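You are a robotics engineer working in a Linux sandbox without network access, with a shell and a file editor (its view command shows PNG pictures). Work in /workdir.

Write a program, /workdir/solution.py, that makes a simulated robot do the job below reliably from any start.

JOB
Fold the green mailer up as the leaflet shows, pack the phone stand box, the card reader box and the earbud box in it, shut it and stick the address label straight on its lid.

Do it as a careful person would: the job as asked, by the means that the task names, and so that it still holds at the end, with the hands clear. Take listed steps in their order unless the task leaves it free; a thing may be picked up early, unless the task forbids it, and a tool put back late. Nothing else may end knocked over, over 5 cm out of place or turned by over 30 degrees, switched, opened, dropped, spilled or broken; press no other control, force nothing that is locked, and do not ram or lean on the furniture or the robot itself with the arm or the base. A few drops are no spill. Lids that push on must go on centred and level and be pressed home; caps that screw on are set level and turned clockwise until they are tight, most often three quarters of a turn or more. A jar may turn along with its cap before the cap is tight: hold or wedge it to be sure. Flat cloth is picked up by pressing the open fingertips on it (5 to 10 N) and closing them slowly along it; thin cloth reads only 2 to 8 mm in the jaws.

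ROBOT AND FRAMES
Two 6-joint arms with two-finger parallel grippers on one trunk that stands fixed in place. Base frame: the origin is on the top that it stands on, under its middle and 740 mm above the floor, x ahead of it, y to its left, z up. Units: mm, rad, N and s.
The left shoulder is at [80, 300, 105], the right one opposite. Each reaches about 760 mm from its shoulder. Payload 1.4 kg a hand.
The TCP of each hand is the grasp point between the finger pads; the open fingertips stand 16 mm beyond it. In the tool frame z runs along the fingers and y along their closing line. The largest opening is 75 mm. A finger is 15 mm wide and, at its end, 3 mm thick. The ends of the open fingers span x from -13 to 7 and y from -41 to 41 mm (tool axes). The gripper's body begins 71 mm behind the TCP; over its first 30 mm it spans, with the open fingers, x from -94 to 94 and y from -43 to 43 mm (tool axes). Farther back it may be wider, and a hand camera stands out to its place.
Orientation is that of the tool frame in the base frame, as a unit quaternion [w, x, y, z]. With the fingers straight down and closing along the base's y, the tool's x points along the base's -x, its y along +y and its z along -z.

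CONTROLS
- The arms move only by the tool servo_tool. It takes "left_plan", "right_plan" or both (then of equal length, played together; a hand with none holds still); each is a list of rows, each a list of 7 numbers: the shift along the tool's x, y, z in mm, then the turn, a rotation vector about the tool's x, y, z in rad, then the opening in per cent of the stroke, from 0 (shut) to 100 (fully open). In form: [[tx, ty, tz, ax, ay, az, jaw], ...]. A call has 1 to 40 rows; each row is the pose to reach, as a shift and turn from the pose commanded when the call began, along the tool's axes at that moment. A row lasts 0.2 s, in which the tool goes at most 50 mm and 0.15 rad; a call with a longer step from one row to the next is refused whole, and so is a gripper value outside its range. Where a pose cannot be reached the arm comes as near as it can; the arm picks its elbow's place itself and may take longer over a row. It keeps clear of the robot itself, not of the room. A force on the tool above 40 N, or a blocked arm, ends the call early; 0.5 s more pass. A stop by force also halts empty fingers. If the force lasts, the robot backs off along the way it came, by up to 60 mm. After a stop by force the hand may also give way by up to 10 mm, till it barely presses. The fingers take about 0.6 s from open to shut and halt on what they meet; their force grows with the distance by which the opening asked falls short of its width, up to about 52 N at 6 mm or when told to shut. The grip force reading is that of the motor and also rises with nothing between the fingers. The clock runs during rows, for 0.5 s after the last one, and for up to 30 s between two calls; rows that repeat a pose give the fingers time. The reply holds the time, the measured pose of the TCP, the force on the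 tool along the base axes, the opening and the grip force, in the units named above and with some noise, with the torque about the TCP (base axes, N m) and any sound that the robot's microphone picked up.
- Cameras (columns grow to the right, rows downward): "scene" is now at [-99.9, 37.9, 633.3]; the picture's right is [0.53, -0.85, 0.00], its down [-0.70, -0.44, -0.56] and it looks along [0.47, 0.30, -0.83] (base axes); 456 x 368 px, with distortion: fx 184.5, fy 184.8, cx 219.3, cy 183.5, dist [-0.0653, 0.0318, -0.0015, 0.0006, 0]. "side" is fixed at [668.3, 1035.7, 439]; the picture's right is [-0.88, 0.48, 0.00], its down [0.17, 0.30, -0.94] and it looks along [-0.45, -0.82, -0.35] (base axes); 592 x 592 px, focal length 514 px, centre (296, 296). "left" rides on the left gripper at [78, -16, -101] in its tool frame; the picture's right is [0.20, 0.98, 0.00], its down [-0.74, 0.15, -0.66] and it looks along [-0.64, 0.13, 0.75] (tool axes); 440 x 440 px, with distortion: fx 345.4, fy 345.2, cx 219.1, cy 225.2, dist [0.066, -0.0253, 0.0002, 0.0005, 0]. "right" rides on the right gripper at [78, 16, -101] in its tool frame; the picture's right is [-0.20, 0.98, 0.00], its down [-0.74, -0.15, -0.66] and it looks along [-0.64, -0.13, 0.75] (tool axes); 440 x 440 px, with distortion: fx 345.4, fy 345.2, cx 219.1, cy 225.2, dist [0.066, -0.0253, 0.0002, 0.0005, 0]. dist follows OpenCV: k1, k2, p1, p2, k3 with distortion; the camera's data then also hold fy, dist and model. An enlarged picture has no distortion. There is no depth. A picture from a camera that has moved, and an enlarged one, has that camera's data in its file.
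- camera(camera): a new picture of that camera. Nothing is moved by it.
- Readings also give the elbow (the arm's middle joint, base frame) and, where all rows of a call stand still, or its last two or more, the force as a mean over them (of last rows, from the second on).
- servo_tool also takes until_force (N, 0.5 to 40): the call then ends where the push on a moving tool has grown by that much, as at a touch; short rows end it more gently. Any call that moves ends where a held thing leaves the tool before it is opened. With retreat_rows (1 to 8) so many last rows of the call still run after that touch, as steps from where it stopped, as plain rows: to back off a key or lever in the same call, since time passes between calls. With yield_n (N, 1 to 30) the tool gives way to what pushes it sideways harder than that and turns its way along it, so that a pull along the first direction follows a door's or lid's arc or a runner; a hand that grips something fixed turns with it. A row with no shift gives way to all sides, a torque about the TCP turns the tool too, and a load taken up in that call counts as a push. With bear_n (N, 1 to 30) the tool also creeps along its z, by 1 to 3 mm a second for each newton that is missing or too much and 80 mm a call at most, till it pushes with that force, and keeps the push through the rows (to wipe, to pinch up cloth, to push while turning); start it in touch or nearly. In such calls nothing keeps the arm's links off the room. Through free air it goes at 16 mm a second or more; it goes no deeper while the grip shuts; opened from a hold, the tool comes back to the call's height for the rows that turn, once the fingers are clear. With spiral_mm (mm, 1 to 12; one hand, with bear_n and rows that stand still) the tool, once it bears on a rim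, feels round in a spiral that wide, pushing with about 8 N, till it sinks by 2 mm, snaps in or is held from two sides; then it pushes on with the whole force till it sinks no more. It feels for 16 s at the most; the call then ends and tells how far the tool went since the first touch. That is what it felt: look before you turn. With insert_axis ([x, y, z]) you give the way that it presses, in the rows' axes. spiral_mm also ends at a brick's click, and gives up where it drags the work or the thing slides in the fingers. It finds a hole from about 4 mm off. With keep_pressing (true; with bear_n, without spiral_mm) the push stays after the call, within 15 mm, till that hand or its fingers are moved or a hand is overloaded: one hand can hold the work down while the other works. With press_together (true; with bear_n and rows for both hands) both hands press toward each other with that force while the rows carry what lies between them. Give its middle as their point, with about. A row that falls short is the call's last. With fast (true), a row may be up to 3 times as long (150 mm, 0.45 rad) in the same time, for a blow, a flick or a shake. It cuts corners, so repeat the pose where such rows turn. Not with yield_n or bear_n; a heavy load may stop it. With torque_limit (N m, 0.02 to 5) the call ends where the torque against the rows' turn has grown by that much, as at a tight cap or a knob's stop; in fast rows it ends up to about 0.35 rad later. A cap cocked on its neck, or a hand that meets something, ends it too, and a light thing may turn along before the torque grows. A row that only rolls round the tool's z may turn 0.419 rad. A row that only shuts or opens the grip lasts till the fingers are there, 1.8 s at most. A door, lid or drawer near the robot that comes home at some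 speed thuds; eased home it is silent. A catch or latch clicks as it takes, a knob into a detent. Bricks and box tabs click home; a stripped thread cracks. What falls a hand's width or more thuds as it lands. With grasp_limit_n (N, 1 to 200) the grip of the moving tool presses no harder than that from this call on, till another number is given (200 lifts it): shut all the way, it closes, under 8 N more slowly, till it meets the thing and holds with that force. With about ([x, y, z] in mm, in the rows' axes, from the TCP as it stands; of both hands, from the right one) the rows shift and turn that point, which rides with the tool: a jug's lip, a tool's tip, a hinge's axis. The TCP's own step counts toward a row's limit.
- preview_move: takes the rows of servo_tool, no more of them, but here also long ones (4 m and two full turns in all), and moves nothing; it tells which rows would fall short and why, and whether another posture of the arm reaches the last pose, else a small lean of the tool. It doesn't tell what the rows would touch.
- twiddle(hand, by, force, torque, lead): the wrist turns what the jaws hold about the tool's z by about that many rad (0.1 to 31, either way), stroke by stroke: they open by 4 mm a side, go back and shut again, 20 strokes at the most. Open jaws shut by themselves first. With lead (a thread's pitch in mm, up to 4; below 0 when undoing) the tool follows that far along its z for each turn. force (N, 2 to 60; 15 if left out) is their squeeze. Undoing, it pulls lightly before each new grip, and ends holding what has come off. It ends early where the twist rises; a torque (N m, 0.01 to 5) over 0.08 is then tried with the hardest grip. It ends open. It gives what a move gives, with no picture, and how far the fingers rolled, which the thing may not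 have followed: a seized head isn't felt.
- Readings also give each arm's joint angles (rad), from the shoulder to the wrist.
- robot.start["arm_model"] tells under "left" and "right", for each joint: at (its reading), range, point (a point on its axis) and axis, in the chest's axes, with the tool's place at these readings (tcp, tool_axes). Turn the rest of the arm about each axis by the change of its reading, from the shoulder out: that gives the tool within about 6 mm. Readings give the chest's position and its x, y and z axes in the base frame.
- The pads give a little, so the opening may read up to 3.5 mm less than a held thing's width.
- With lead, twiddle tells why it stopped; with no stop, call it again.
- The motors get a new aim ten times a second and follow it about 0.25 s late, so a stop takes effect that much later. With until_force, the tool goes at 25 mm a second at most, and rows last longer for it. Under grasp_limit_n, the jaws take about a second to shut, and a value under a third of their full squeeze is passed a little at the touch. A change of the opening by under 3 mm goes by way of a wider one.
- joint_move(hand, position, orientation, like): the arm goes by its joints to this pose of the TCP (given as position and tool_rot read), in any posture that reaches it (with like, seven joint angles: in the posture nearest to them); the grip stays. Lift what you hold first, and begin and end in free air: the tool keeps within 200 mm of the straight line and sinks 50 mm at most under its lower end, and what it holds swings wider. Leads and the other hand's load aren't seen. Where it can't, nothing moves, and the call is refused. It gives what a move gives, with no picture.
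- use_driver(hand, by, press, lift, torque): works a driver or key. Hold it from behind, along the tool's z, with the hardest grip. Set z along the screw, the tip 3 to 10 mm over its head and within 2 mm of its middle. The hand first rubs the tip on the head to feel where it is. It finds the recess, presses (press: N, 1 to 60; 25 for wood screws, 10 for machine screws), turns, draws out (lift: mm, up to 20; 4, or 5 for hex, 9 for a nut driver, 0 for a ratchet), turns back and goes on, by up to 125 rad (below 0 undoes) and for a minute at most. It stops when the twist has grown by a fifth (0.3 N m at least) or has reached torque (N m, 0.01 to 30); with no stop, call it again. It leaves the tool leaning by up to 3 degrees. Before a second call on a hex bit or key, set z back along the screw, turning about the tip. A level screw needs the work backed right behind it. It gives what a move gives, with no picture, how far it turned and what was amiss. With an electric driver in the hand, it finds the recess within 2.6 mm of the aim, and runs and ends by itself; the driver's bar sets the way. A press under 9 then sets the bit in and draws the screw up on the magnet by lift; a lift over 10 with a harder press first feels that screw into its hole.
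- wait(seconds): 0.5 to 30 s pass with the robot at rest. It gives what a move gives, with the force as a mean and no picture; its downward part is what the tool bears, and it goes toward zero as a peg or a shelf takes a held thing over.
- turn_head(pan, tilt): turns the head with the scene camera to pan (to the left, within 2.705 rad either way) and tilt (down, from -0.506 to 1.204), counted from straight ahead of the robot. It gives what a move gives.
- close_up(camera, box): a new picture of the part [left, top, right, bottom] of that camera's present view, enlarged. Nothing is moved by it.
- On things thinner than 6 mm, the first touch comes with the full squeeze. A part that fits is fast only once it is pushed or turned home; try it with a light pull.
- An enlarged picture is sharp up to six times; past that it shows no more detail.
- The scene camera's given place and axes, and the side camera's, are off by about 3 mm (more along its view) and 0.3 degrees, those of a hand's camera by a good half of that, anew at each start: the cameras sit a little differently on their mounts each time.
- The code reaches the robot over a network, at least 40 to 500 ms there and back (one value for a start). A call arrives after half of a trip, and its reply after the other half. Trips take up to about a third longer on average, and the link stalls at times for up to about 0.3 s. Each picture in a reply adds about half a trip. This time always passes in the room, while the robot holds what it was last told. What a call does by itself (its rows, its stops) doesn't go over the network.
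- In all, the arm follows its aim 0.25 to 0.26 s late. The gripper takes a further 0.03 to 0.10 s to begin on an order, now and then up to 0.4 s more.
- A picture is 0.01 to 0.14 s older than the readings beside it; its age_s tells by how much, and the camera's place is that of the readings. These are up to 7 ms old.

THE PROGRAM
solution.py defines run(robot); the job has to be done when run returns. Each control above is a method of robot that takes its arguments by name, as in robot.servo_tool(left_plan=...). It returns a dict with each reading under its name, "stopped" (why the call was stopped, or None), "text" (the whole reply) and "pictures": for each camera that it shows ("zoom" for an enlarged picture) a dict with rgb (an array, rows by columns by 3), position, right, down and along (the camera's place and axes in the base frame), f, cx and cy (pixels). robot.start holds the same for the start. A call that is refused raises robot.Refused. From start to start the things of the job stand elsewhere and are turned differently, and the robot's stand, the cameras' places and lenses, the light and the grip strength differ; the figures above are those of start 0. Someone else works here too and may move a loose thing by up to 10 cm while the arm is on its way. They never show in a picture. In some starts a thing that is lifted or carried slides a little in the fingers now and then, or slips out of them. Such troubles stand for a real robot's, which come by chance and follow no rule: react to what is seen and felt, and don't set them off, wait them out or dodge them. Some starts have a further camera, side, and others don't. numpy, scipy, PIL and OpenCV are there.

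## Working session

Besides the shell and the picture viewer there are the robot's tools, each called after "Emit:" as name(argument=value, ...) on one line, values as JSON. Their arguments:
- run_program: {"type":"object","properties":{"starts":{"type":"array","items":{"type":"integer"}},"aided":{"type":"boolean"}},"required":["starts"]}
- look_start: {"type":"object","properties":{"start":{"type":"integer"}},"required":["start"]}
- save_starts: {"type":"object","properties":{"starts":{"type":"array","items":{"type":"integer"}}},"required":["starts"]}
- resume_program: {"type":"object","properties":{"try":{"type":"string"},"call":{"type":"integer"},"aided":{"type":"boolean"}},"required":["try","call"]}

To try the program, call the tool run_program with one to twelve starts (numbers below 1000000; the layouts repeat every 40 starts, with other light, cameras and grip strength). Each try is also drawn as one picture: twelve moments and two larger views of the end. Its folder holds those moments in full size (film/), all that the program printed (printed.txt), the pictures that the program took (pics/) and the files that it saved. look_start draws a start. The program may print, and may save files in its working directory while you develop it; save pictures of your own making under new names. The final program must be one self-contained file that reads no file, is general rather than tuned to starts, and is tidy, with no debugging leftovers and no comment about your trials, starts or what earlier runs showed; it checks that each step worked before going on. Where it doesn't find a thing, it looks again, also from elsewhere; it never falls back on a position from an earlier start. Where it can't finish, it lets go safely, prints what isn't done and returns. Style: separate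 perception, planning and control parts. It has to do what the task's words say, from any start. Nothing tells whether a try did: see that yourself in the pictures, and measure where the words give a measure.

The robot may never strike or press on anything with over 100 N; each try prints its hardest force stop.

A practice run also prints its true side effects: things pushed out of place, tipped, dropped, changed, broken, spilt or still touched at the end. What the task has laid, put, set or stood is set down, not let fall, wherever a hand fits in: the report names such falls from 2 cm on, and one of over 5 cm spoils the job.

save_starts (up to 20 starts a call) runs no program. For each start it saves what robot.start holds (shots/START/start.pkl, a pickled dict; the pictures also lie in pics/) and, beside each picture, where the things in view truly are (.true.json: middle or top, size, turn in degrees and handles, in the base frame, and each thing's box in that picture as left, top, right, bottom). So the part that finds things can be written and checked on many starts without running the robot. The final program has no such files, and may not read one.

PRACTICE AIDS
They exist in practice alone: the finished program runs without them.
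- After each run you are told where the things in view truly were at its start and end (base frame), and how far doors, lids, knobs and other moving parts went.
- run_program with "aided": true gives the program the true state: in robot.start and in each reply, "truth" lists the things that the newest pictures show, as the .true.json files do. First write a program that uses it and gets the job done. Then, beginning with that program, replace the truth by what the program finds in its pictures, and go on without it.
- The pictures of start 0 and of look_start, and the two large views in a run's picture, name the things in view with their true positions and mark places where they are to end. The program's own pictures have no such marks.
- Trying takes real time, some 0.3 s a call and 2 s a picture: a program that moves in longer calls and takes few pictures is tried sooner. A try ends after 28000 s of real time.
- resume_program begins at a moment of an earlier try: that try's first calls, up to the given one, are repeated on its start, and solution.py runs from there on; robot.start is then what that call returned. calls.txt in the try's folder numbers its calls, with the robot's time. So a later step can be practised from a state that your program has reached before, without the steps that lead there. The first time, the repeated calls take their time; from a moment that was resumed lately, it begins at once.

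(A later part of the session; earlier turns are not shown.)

```bash
cd /workdir; wc -l dev/p*.py dev/x.py dev/e.py; cat dev/t75.py; grep -n "^def \|^class \|    def " dev/p5_moves.py
```

```text
   172 dev/p0_geom.py
   358 dev/p1_see.py
   173 dev/p1_v1.py
   288 dev/p1_v2.py
   136 dev/p2_arm.py
    86 dev/p2_old.py
   189 dev/p3_ctl.py
   431 dev/p4_plan.py
   686 dev/p5_moves.py
   252 dev/p5_old.py
   286 dev/p5_v2.py
   198 dev/p6_v2.py
   464 dev/p6_work.py
   369 dev/p7_eyes.py
   330 dev/p7_v1.py
   289 dev/p8_job.py
    50 dev/paper.py
   129 dev/x.py
    35 dev/e.py
  4921 total
from lib2 import *
from multiprocessing import Pool
A={n:0 for n in CARD_SHAPE.creases}; A.update({'front':86,'back':73,'front ear+':87,'back ear+':87,'front ear-':87,'back ear-':88,'outer-':54,'top-':3,'inner-':23,'inner+':23})
A.update(eval(sys.argv[1]) if len(sys.argv)>1 else {})
def f(y):
    o='%4d '%y
    for x in (260,300,340):
        for yy in (-90,-30,30,90):
            r=Room(KINS,flat_pose(x,yy,np.radians(y)),{})
            if r.card_clearance(r.place,A)<3: o+=' x    '; continue
            p=plan_roll(r,A,'-'); o+=' %s%4.1f'%(p.hand[0],p.cost) if p else ' -    '
        o+=' |'
    return o
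for o in Pool(2).imap(f,range(-180,180,20)):
    if 'l' in o or 'r' in o: print(o,flush=True)
15:def opposite(tag):
19:def rest_after(angle):
24:def outward(name):
29:def bearing_of(v):
33:def face(name, angles, flat):
39:def moved(poses, by):
46:def wall_at(angles, wall, angle):
52:def side_at(angles, tag, outer, roll):
59:def poke(name, angles, flat, short=0.0, axes_=ANY_AXES, by_edge=False, **more):
84:def pinch(name, angles, along, most):
92:    def at(roll, height, width, **more):
103:def by_wall(angles, states):
110:    def astride(shape, **more):
123:def slide_by_wall(angles, path):
127:def bend_front(angles, place, most):
132:def crease_back(angles, place, most):
134:    def tipped(tag, angle, back):
142:def curl_side(angles, tag):
153:def drawn_back(station, by):
159:def fold_back(angles, along, reach):
169:def fold_ear(angles, name, goal=138.0):
180:def fold_wing(angles, name, goal):
189:def bend_tuck(angles, s, most):
195:    def at(tuck, opening=CARD, out=0, **more):
205:def tuck_in(angles, side):
210:    def at(lid, tuck, slope=None, opening=None, short=0.0, by="tuck", **more):
233:def carry_label(angles, source, targets):
244:    def lowered(height):
256:def roll_side(angles, tag, side):
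263:    def at(outer, roll, tilt, short=0.0, **more):
286:def press_top(angles, tag):
296:def transfer(angles, size, source, targets, rise):
312:def drag(room, angles, name, by):
321:def shove(room, angles, side, path):
334:def shove_path(place, side, distance, drift, turn):
341:def hold_down(room, places, during, under="floor"):
359:def hold_ear(angles, name, during):
365:    def at(shape, opening=CARD, out=0, **more):
374:def places(*each, sides=(1,)):
391:class Plan:
394:    def __init__(self, cost, hand, stations, holder=None):
399:def other(hand):
403:def side_of(room, hand):
408:def plan_move(room, variants, holds=None):
430:def work_side(stations):
435:def plan_pinch(room, angles, name):
443:def plan_fold_back(room, angles):
445:    def holds(stations, side):
450:def plan_bend_front(room, angles):
458:def plan_crease_back(room, angles):
459:    def holds(stations, side):
472:def plan_ear(room, angles, name):
478:def plan_side(room, angles, tag, variants):
486:def plan_curl(room, angles, tag):
490:def plan_roll(room, angles, tag):
492:    def variants(side):
505:def plan_wing(room, angles, name, goal=160.0):
511:def plan_bend_tuck(room, angles):
517:def plan_tuck_in(room, angles):
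525:def label_source(room):
530:def plan_label(room, angles):
535:    def holds(stations, side):
541:def plan_finish(room, angles):
546:def apart(a, b):
551:def mailer_path(room, angles, goal):
555:    def passable(place):
559:    def leg(a, b):
563:    def options(a):
571:def plan_slide(room, angles, path):
580:def plan_transfer(room, angles, name, targets, rise=40 * EZ):
584:    def variants(side):
591:def can_grip(room, angles, name):
596:def plan_pack(room, angles, name):
600:def lookouts(room, angles, hand, mount, aims, distances, rng, balls=(), count=400):
616:def blank_points(place, angles):
620:def distance_to_blank(xy, places):
626:def parking(room, ground, name, places):
636:def unhandiness(room, xy):
642:def plan_drag(room, angles, name):
656:def plan_shove(room, angles, remaining):
661:    def push(side, path):
666:    def options(place):
676:def feeder_berths(room, ground, places):
682:def can_peel(room, place):
```

```bash
cd /workdir; cat dev/p0_geom.py
```

```text
import copy
import heapq
import itertools
import math
import re

import cv2
import numpy as np
from scipy.spatial.transform import Rotation

HANDS = ("left", "right")
EX, EY, EZ = np.eye(3)
IDENTITY = np.eye(4)


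# ----------------------------------------------------------------------------
# Geometry
# ----------------------------------------------------------------------------

def unit(v):
    v = np.asarray(v, float)
    return v / np.linalg.norm(v, axis=-1, keepdims=True)


def dot(a, b):
    return (a * b).sum(-1)


def rot(vector):
    """Rotation matrix of a rotation vector."""
    x, y, z = map(float, vector)
    angle, K = math.sqrt(x * x + y * y + z * z) + 1e-12, np.array([[0, -z, y], [z, 0, -x], [-y, x, 0]])
    return IDENTITY[:3, :3] + math.sin(angle) / angle * K + 2 * (math.sin(angle / 2) / angle) ** 2 * (K @ K)


def rotvec(R):
    return Rotation.from_matrix(R).as_rotvec()


def pose(R=np.eye(3), p=(0, 0, 0)):
    T = IDENTITY.copy()
    T[:3, :3], T[:3, 3] = R, p
    return T


def inv(T):
    return pose(T[:3, :3].T, -T[:3, :3].T @ T[:3, 3])


def apply(T, points):
    return np.asarray(points, float) @ T[:3, :3].T + T[:3, 3]


def shift(v):
    return pose(p=v)


def turn_about(point, vector):
    """The motion that turns by a rotation vector about a point."""
    R = rot(vector)
    return pose(R, np.asarray(point, float) - R @ np.asarray(point, float))


def flat_pose(x, y, yaw, z=0.0):
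    return pose(rot(EZ * yaw), (x, y, z))


def yaw_of(T):
    return float(np.arctan2(T[1, 0], T[0, 0]))


def wrap(angle, period=2 * np.pi):
    return (angle + period / 2) % period - period / 2


def blend(A, B, t):
    return pose(A[:3, :3] @ rot(rotvec(A[:3, :3].T @ B[:3, :3]) * t), A[:3, 3] * (1 - t) + B[:3, 3] * t)


def gap(A, B):
    """Distance and angle between two poses."""
    return np.linalg.norm(A[:3, 3] - B[:3, 3]), np.linalg.norm(rotvec(A[:3, :3].T @ B[:3, :3]))


def axes(z, x=None, y=None):
    """Tool axes with the fingers along z and the tool's x or y as near as can be to the one given."""
    z = unit(z)
    if y is not None:
        x = unit(np.cross(y, z))
    y = unit(np.cross(z, x))
    return np.column_stack([np.cross(y, z), y, z])


def inside(polygon, xy):
    """Which of the points lie in the polygon."""
    a, b = polygon[:, None], np.roll(polygon, -1, 0)[:, None]
    x, y = xy[None, :, 0], xy[None, :, 1]
    spans = (a[..., 1] > y) != (b[..., 1] > y)
    rise = np.where(spans, b[..., 1] - a[..., 1], 1.0)
    return (spans & (x < a[..., 0] + (y - a[..., 1]) * (b[..., 0] - a[..., 0]) / rise)).sum(0) % 2 == 1


# ----------------------------------------------------------------------------
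# The mailer's die cut. Its frame: x towards the front wall, z up, origin under
# the floor's middle. Names end in + or - for the side of y they lie on.
# ----------------------------------------------------------------------------

CARD = 3.0
HALF_X, HALF_Y = 61.5, 103.0


class Panel:
    """A flat piece of the blank; the outline's closing edge is its crease."""

    def __init__(self, parent, pivot, axis, outline, creases=()):
        self.parent, self.axis = parent, np.array(axis, float)
        self.pivot = np.array([*pivot, CARD / 2])
        self.outline = np.array(outline, float)
        half, quarter = (turn_about(self.pivot, self.axis * angle) - IDENTITY for angle in (np.pi, np.pi / 2))
        self.sine, self.versine = quarter - half / 2, half / 2
        self.cuts = [(self.outline[i], self.outline[i + 1]) for i in range(len(outline) - 1) if i not in creases]


def die_cut():
    def both(half):
        return half + [(x, -y) for x, y in half[::-1]]

    def across(half):
        return half + [(-x, y) for x, y in half[::-1]]

    notch = [(126.5, 10), (122, 8.9), (118.5, 6), (116.5, 0), (118.5, -6), (122, -8.9), (126.5, -10)]
    corner = [(-285.5 - 22 * np.sin(a), 66 + 22 * np.cos(a)) for a in np.linspace(0, np.pi / 2, 5)]
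    panels = {
        "floor": Panel(None, (0, 0), EZ, both([(-HALF_X, HALF_Y), (HALF_X, HALF_Y)]), creases=(0, 1, 2)),
        "front": Panel("floor", (HALF_X, 0), -EY, [(HALF_X, 100), (126.5, 100)] + notch + [(126.5, -100), (HALF_X, -100)], (0, 9)),
        "back": Panel("floor", (-HALF_X, 0), EY, both([(-HALF_X, 100), (-128, 100)]), creases=(0, 1, 2)),
        "lid": Panel("back", (-128, 0), EY, both([(-128, 92.5), (-248.5, 92.5)]), creases=(0, 1, 2)),
        "tuck": Panel("lid", (-248.5, 0), EY, both([(-248.5, 88)] + corner)),
    }
    sides = {
        "front ear": ("front", 100, [(65.7, 100), (65.7, 155), (69, 158.5), (108, 158.5), (123, 133), (124, 100)], ()),
        "back ear": ("back", 100, [(-66, 100), (-66, 155), (-69.5, 158.5), (-110, 158.5), (-123.5, 134), (-125, 100)], ()),
        "outer": ("floor", HALF_Y, across([(63, HALF_Y), (63, 168)]), (1,)),
        "top": ("outer", 168, across([(60, 168), (60, 174.5)]), (0, 1, 2)),
        "inner": ("top", 174.5, across([(59.5, 174.5), (56.5, 240), (44, 240), (43, 243), (23, 243), (22, 240)]), (2, 3, 4, 6, 7, 8)),
        "wing": ("lid", 92.5, [(-131.5, 92.5), (-134, 104), (-143, 120), (-159, 136), (-181, 149), (-222.5, 149), (-241, 92.5)], ()),
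    }
    for side, tag in ((1, "+"), (-1, "-")):
        for name, (parent, crease, outline, creases) in sides.items():
            parent += tag if parent in sides else ""
            panels[name + tag] = Panel(parent, (0, side * crease), side * EX, [(x, side * y) for x, y in outline], creases)
    for x in (-32.5, 32.5):
        for y in (-97.5, 97.5):
            slot = np.array([(x - 13, y - 2.25), (x + 13, y - 2.25), (x + 13, y + 2.25), (x - 13, y + 2.25)])
            panels["floor"].cuts += [(slot[i], slot[i - 1]) for i in range(4)]
            SLOTS.append(slot)
    return panels


SLOTS = []
PANELS = die_cut()


def panel_poses(place, angles):
    """Each panel's pose, for the floor's pose and the creases' angles in degrees."""
    poses = {}
    for name, panel in PANELS.items():
        poses[name] = place if panel.parent is None else poses[panel.parent]
        if angles.get(name):
            angle = math.radians(angles[name])
            poses[name] = poses[name] @ (IDENTITY + math.sin(angle) * panel.sine + (1 - math.cos(angle)) * panel.versine)
    return poses
```

```bash
cd /workdir; sed -n 1,82p dev/p5_moves.py; echo ...; sed -n 250,296p dev/p5_moves.py; echo ...; sed -n 338,434p dev/p5_moves.py; sed -n 476,504p dev/p5_moves.py
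```

```text
# ----------------------------------------------------------------------------
# Planning, part 3: the folds as stations in the mailer's frame
# ----------------------------------------------------------------------------

SIDES = {"+": 1, "-": -1}
OVERFOLD = 151.0
PRESS = 25.0  # N with which the card is held on the table
BITE = 17.0  # how far from a free edge a panel is pushed
# Flaps that are first lifted by a pinch: their length, and the places along the crease where an edge can be had.
FLAPS = {"front": (65.0, (-75, -50, -25, 25, 50, 75)), "inner+": (65.5, (0,)), "inner-": (65.5, (0,))}


def opposite(tag):
    return "-" if tag == "+" else "+"


def rest_after(angle):
    """Where a crease comes to rest after it has been bent to an angle for a moment."""
    return 5 + max(angle - 17, 0) / 1.8


def outward(name):
    """The way from a flat panel's crease to its free edge."""
    return np.cross(EZ, PANELS[name].axis)


def bearing_of(v):
    return np.degrees(np.arctan2(v[1], v[0]))


def face(name, angles, flat):
    """Where a flat place on a panel's outer face lies at these angles, and the way into the card there."""
    T = panel_poses(np.eye(4), angles)[name]
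    return apply(T, (flat[0], flat[1], 0)), T[:3, 2]


def moved(poses, by):
    """The poses shifted by a vector, or each by its own."""
    poses = poses.copy()
    poses[:, :3, 3] += by
    return poses


def wall_at(angles, wall, angle):
    """The angles with a wall folded. Far over, the floor's corners bend its ears back."""
    back = -np.interp(angle, (118, 128, 149, 158), (0, 22, 45, 71))
    return {**angles, wall: angle, **{f"{wall} ear{tag}": min(back, angles.get(f"{wall} ear{tag}", 0)) for tag in SIDES}}


def side_at(angles, tag, outer, roll):
    """The angles with an outer wall raised and its inner wall rolled over by so much in all, which draws the other walls upright."""
    ears = {ear: max(angles.get(ear, 0), outer) for ear in ("front ear" + tag, "back ear" + tag)}
    inner, walls = np.interp(roll, (0, 45, 165, 180), (0, 38, 125, 120)), {"front": 90, "back": 90} if roll > 95 else {}
    return {**angles, **ears, **walls, "outer" + tag: outer, "top" + tag: roll - inner, "inner" + tag: inner}


def poke(name, angles, flat, short=0.0, axes_=ANY_AXES, by_edge=False, **more):
    """A station at which the shut fingertips push on a panel's outer face, or stand short of it.

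    By a free edge, fingers that would not get under the panel push on that edge with their flank."""
    point, push = face(name, angles, flat)
    poses, fits = touching(axes_, point, push), axes_[:, :, 2] @ push > (-0.5 if push[2] > 0.4 else -0.2)
    if by_edge:
        edge, tip = face(name, angles, flat + BITE * outward(name)[:2])[0], tip_corners(0, 0)
        along, hinge = unit(edge - point), unit(np.cross(edge - point, push))
        flank = tip + (np.vstack([finger_points(0, side)[1] for side in (1, -1)]) - tip) * np.clip(edge[2] - 4, 6, BITE) / 21
        ahead = np.einsum("nij,ni->nj", axes_, np.cross(axes_[:, :, 2], hinge))
        low, high = (corners[(ahead @ corners.T).argmax(1)] for corners in (tip, flank))
        ridge = np.einsum("nij,nj->ni", axes_, low - high)
        slope = np.degrees(np.arctan2(-ridge @ push, -ridge @ along))
        on_edge = poses_at(axes_, edge, high)
        on_edge[:, :3, 3] += np.outer((point - on_edge[:, :3] @ [1, 0, TIP - 8, 1]) @ hinge, hinge)
        poses = np.where((slope > 0)[:, None, None], on_edge, poses)
        fits = (slope < 80) & (slope > -130) & (np.abs(axes_[:, :, 2] @ hinge) < 0.8)
        more.setdefault("grip", (name,))
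        push = unit(push - along * max(push[2] - 0.3, 0) * 1.6)
    away = unit(push * [1, 1, 0]) if push[2] > 0 and by_edge else push
    return Station(moved(poses, -short * away), 0.0, angles, touch=(name,), push=None if short else push,
                   spot=(1, 0, TIP), bias=np.where(fits, 0.0, np.inf), **more)

...
        *((lowered(height), 0.0, "lay") for height in (90, 55, 45, 35, 20, 0)),
        (moved(laid, 5 * EZ), 10.0, "open"), (moved(laid, 5 * EZ + 28 * back), 10.0, "off"), (moved(laid, 25 * EZ + 50 * back), 10.0, "off"))]
    stations[5].swing = np.inf
    return stations


def roll_side(angles, tag, side):
    """One fingertip rolls the inner wall over and down while the other comes to back the outer wall."""
    name, s = "inner" + tag, SIDES[tag]
    lean, x = grid(np.radians(np.arange(-36, 37, 6)), (10, 20, 30))
    walls = (name, "top" + tag, "outer" + tag, "front ear" + tag, "back ear" + tag)
    first = angles.get("outer" + tag, 0), angles.get("top" + tag, 0) + angles.get(name, 0)

    def at(outer, roll, tilt, short=0.0, **more):
        shape = side_at(angles, tag, outer, roll)
        tilt = np.radians(tilt)
        across = s * np.cos(tilt) * EY - np.sin(tilt) * EZ
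        point, push = face(name, shape, (0, s * np.interp(roll, (52, 100, 135), (201, 209, 214))))
        back, back_push = face("outer" + tag, shape, (0, s * 150))
        opening = min(FULL, (back - point) @ back_push / (across @ back_push) + np.interp(roll, (60, 125, 180), (14, 3, 0)))
        turned = np.array([rot(across * s * a) @ axes(np.cross(across, s * EX), y=-side * across) for a in lean])
        corners = finger_points(opening, side)[0]
        poses = touching(turned, point - short * push, push, opening, side)
        return Station(moved(poses, np.outer(x, EX)), opening, shape, touch=walls, grip=walls if roll > 115 else (),
                       push=None if short else push, spot=corners.mean(0), **more)

    start = np.clip(112 - sum(first), 30, 60)
    stations = [at(*first, start, short=16, bias=2 * lean ** 2 + np.abs(x - 25) / 10, tag="near")]
    for share, outer, roll in ((0, *first), (0.3, 78, 24), (0.6, 90, 48), (0.8, 90, 76), (1, 90, 100)):
        stations.append(at(max(outer, first[0]), max(roll, first[1]), start + (26 - start) * share, keep=True))
    stations += [at(90, roll, tilt, keep=True) for roll, tilt in ((118, 20), (135, 14), (150, 8), (165, 3))]
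    stations.append(at(90, 180, 0, keep=True, tag="squeeze"))
    last = stations[-1]
    return stations + [last.like(last.poses, opening=26.0, tag="open"), last.like(moved(last.poses, 24 * EZ + 12 * EX), opening=26.0, tag="off")]


def press_top(angles, tag):
    """Lays the slanting edge of the shut fingers across a rolled wall's top, to press its tabs down."""
    bearing, dip, roll, x = grid((30, 45, 60, 75, 90, 105, 120, 135, 150), (42, 48, 54), (-20, 0, 20), (-45, -33, -20))
    turned = np.vstack([tool_axes(bearing * s, dip, roll) for s in (1, -1)])
    spot, walls = np.array([-17, 0, 3]), [name + tag for name in ("inner", "top", "outer", "front ear", "back ear")]
    poses = poses_at(turned, np.c_[np.tile(x, 2), np.full(len(turned), 99 * SIDES[tag]), np.full(len(turned), 70)], spot)
    down = Station(poses, 0.0, angles, grip=walls, spot=spot, bias=np.tile((roll / 30) ** 2 + (dip - 42) / 12, 2), tag="down", press=PRESS)
    return [down, down.like(moved(poses, 22 * EZ), tag="near")]


def transfer(angles, size, source, targets, rise):
...
    return [place @ np.linalg.matrix_power(step, i) for i in range(count + 1)]


def hold_down(room, places, during, under="floor"):
    """Presses a panel down with the shut fingers at one of some places, the first being liked best, during another hand's stations."""
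    places = [xy for xy in places if room.inland(apply(room.place, (*xy, 0))) > 8]
    if not places:
        return None
    height = face("lid", during[-1].angles, (-190, 0))[0][2] if under == "lid" else CARD + room.filled
    poses = np.vstack([touching(HOLD_AXES, np.array([x, y, height]), -EZ) for x, y in places])
    bias = 3 * (1 + poses[:, 2, 2]) + np.repeat(np.arange(len(places)), len(HOLD_AXES)) * 0.5
    picked = sorted({0, *np.linspace(len(during) // 2, len(during) - 1, 4).astype(int)})
    stations = []
    for each in (during[i] for i in picked[::-1]):
        T = panel_poses(np.eye(4), each.angles)["back" if under == "back" else "floor"]
        stations.append(Station(T @ poses, 0.0, each.angles, touch=(under, "outer+", "outer-", "table"),
                                bias=0.0 if stations else bias, keep=bool(stations), tag="down", press=PRESS))
        stations[-1].place = each.place
    return stations + [stations[-1].like(moved(poses, 14 * EZ), tag="near")]


def hold_ear(angles, name, during):
    """Takes a back ear from above and presses it on the floor, so that the back wall is upright during another hand's stations."""
    s, (lean, flip) = SIDES[name[-1]], grid(np.radians(np.arange(-10, 81, 10)), (1, -1))
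    grips = poses_at(np.array([rot(-s * EZ * a) @ axes(EX, y=EZ * f) for a, f in zip(lean, flip)]), np.array([-98, s * 136, CARD / 2]), (1, 0, TIP))
    upright = {"back": 91, name: np.clip(angles[name], 75, 100)}

    def at(shape, opening=CARD, out=0, **more):
        poses = panel_poses(np.eye(4), shape)[name] @ moved(grips, -out * grips[:, :3, 2])
        return Station(poses, opening, shape, touch=("back",), grip=(name,), keep=True, **more)

    stations = [at({**each.angles, **upright}, tag="down", press=20) for each in during[::-4]]
    stations[0].keep, stations[0].bias = False, (lean - 0.5) ** 2
    return stations + [at(angles, tag="grip"), at(angles, 30, tag="astride"), at(angles, 30, 45, tag="near")]


def places(*each, sides=(1,)):
    return [flat_pose(x, y * side, np.radians(yaw) * side) for x, y, yaw in each for side in sides]


# Places for the mailer at which the arms' joints allow a move; some come with their mirror images.
BOTH = (1, -1)
FLAT_PLACES = places((355, 20, -20), (345, 35, -25), (320, 20, -20), (355, 80, -20), sides=BOTH) + places((310, 0, 0))
BACK_PLACES = places((365, -80, -20), (345, -110, -25), (335, -60, -80), (320, -80, -90), (365, -90, 0), sides=BOTH)
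EAR_PLACES = places((310, 0, 0), (335, 0, 0)) + places((320, 20, -20), sides=BOTH)
SIDE_PLACES = {tag: places((310, 0, 170), (300, -30, 180), (340, 0, 160), (300, -30, -160), (280, 0, 140), (300, 70, 152), sides=[-s]) for tag, s in SIDES.items()}
WING_PLACES = {tag: places((300, 0, 0), (300, 70, 0), (290, 90, 180), (280, -95, 150), (290, 60, -30), sides=[-s]) for tag, s in SIDES.items()}
PACK_PLACES = places((280, 0, -140), (290, 50, -100), (300, 90, -50), sides=BOTH)
LID_PLACES = places((290, -90, -150), (325, -80, -130), (345, 80, -30), (290, -110, 0), sides=BOTH)
WORK_PLACES = [FLAT_PLACES[0], EAR_PLACES[0], SIDE_PLACES["+"][0], SIDE_PLACES["-"][0]]
ANY_PLACES = places(*itertools.product((250, 300, 350), (-100, -35, 35, 100), range(0, 360, 30)))


class Plan:
    """Which hand works along which stations, and where the other holds the mailer."""

    def __init__(self, cost, hand, stations, holder=None):
        self.cost, self.hand, self.stations, self.holder = cost, hand, stations, holder
        self.finish = None  # what the other hand does at the end


def other(hand):
    return HANDS[1 - HANDS.index(hand)]


def side_of(room, hand):
    """On which side of the mailer a hand works when the arms do not cross."""
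    return np.sign(room.kins[hand].side * room.place[1, 1])


def plan_move(room, variants, holds=None):
    """The best of some variants of a move, each a list of stations, with either hand; None if there is none.

    holds(stations) gives the stations of the hand that keeps the mailer still meanwhile."""
    found = []
    for hand in HANDS:
        for stations in variants(side_of(room, hand)):
            cost = room.chain(hand, stations)
            if np.isfinite(cost):
                found.append(Plan(cost, hand, stations))
    best = None
    for plan in sorted(found, key=lambda p: p.cost)[:5]:
        if best is not None and plan.cost > best.cost - 0.5:
            break
        if holds is not None:
            plan.holder = holds(plan.stations, side_of(room, plan.hand))
            plan.cost += 0.5 * room.chain(other(plan.hand), plan.holder, [room.sweep(plan.hand, plan.stations)]) if plan.holder else np.inf
        if plan.cost < (np.inf if best is None else best.cost):
            best = plan
    return best


def work_side(stations):
    """On which side of the mailer's middle line a move ends."""
    return 1 if apply(stations[-1].pose, (0, 0, TIP))[1] > 0 else -1




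def plan_side(room, angles, tag, variants):
    """The other hand holds the floor, or the far side wall while that lies flat."""
    s = SIDES[tag]
    far = angles.get("outer" + opposite(tag), 0)
    places = [(x, -y * s) for y in (20, 45, 70) for x in (0, 25)] + [(x, -125 * s) for x in (0, 25) if far < 10]
    return plan_move(room, variants, lambda stations, side: hold_down(room, places, stations))


def plan_curl(room, angles, tag):
    return plan_side(room, angles, tag, lambda side: [curl_side(angles, tag)])


def plan_roll(room, angles, tag):
    """A back wall that leans out keeps its ear too high for the roll, so the other hand stands it up."""
    def variants(side):
        return [roll_side({**angles, "back": 90}, tag, finger) for finger in (1, -1)]

    if angles["back"] < 85 and angles["inner" + opposite(tag)] + angles["top" + opposite(tag)] < 150:
        plan = plan_move(room, variants, lambda stations, side: hold_ear(angles, "back ear" + opposite(tag), stations))
    else:
        plan = plan_side(room, angles, tag, variants)
    if plan:
        plan.finish = press_top(plan.stations[-3].angles, tag)
        plan.cost += room.chain(other(plan.hand), plan.finish, [room.sweep(plan.hand, plan.stations[-3:-2])])
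    return plan if plan and np.isfinite(plan.cost) else None
```

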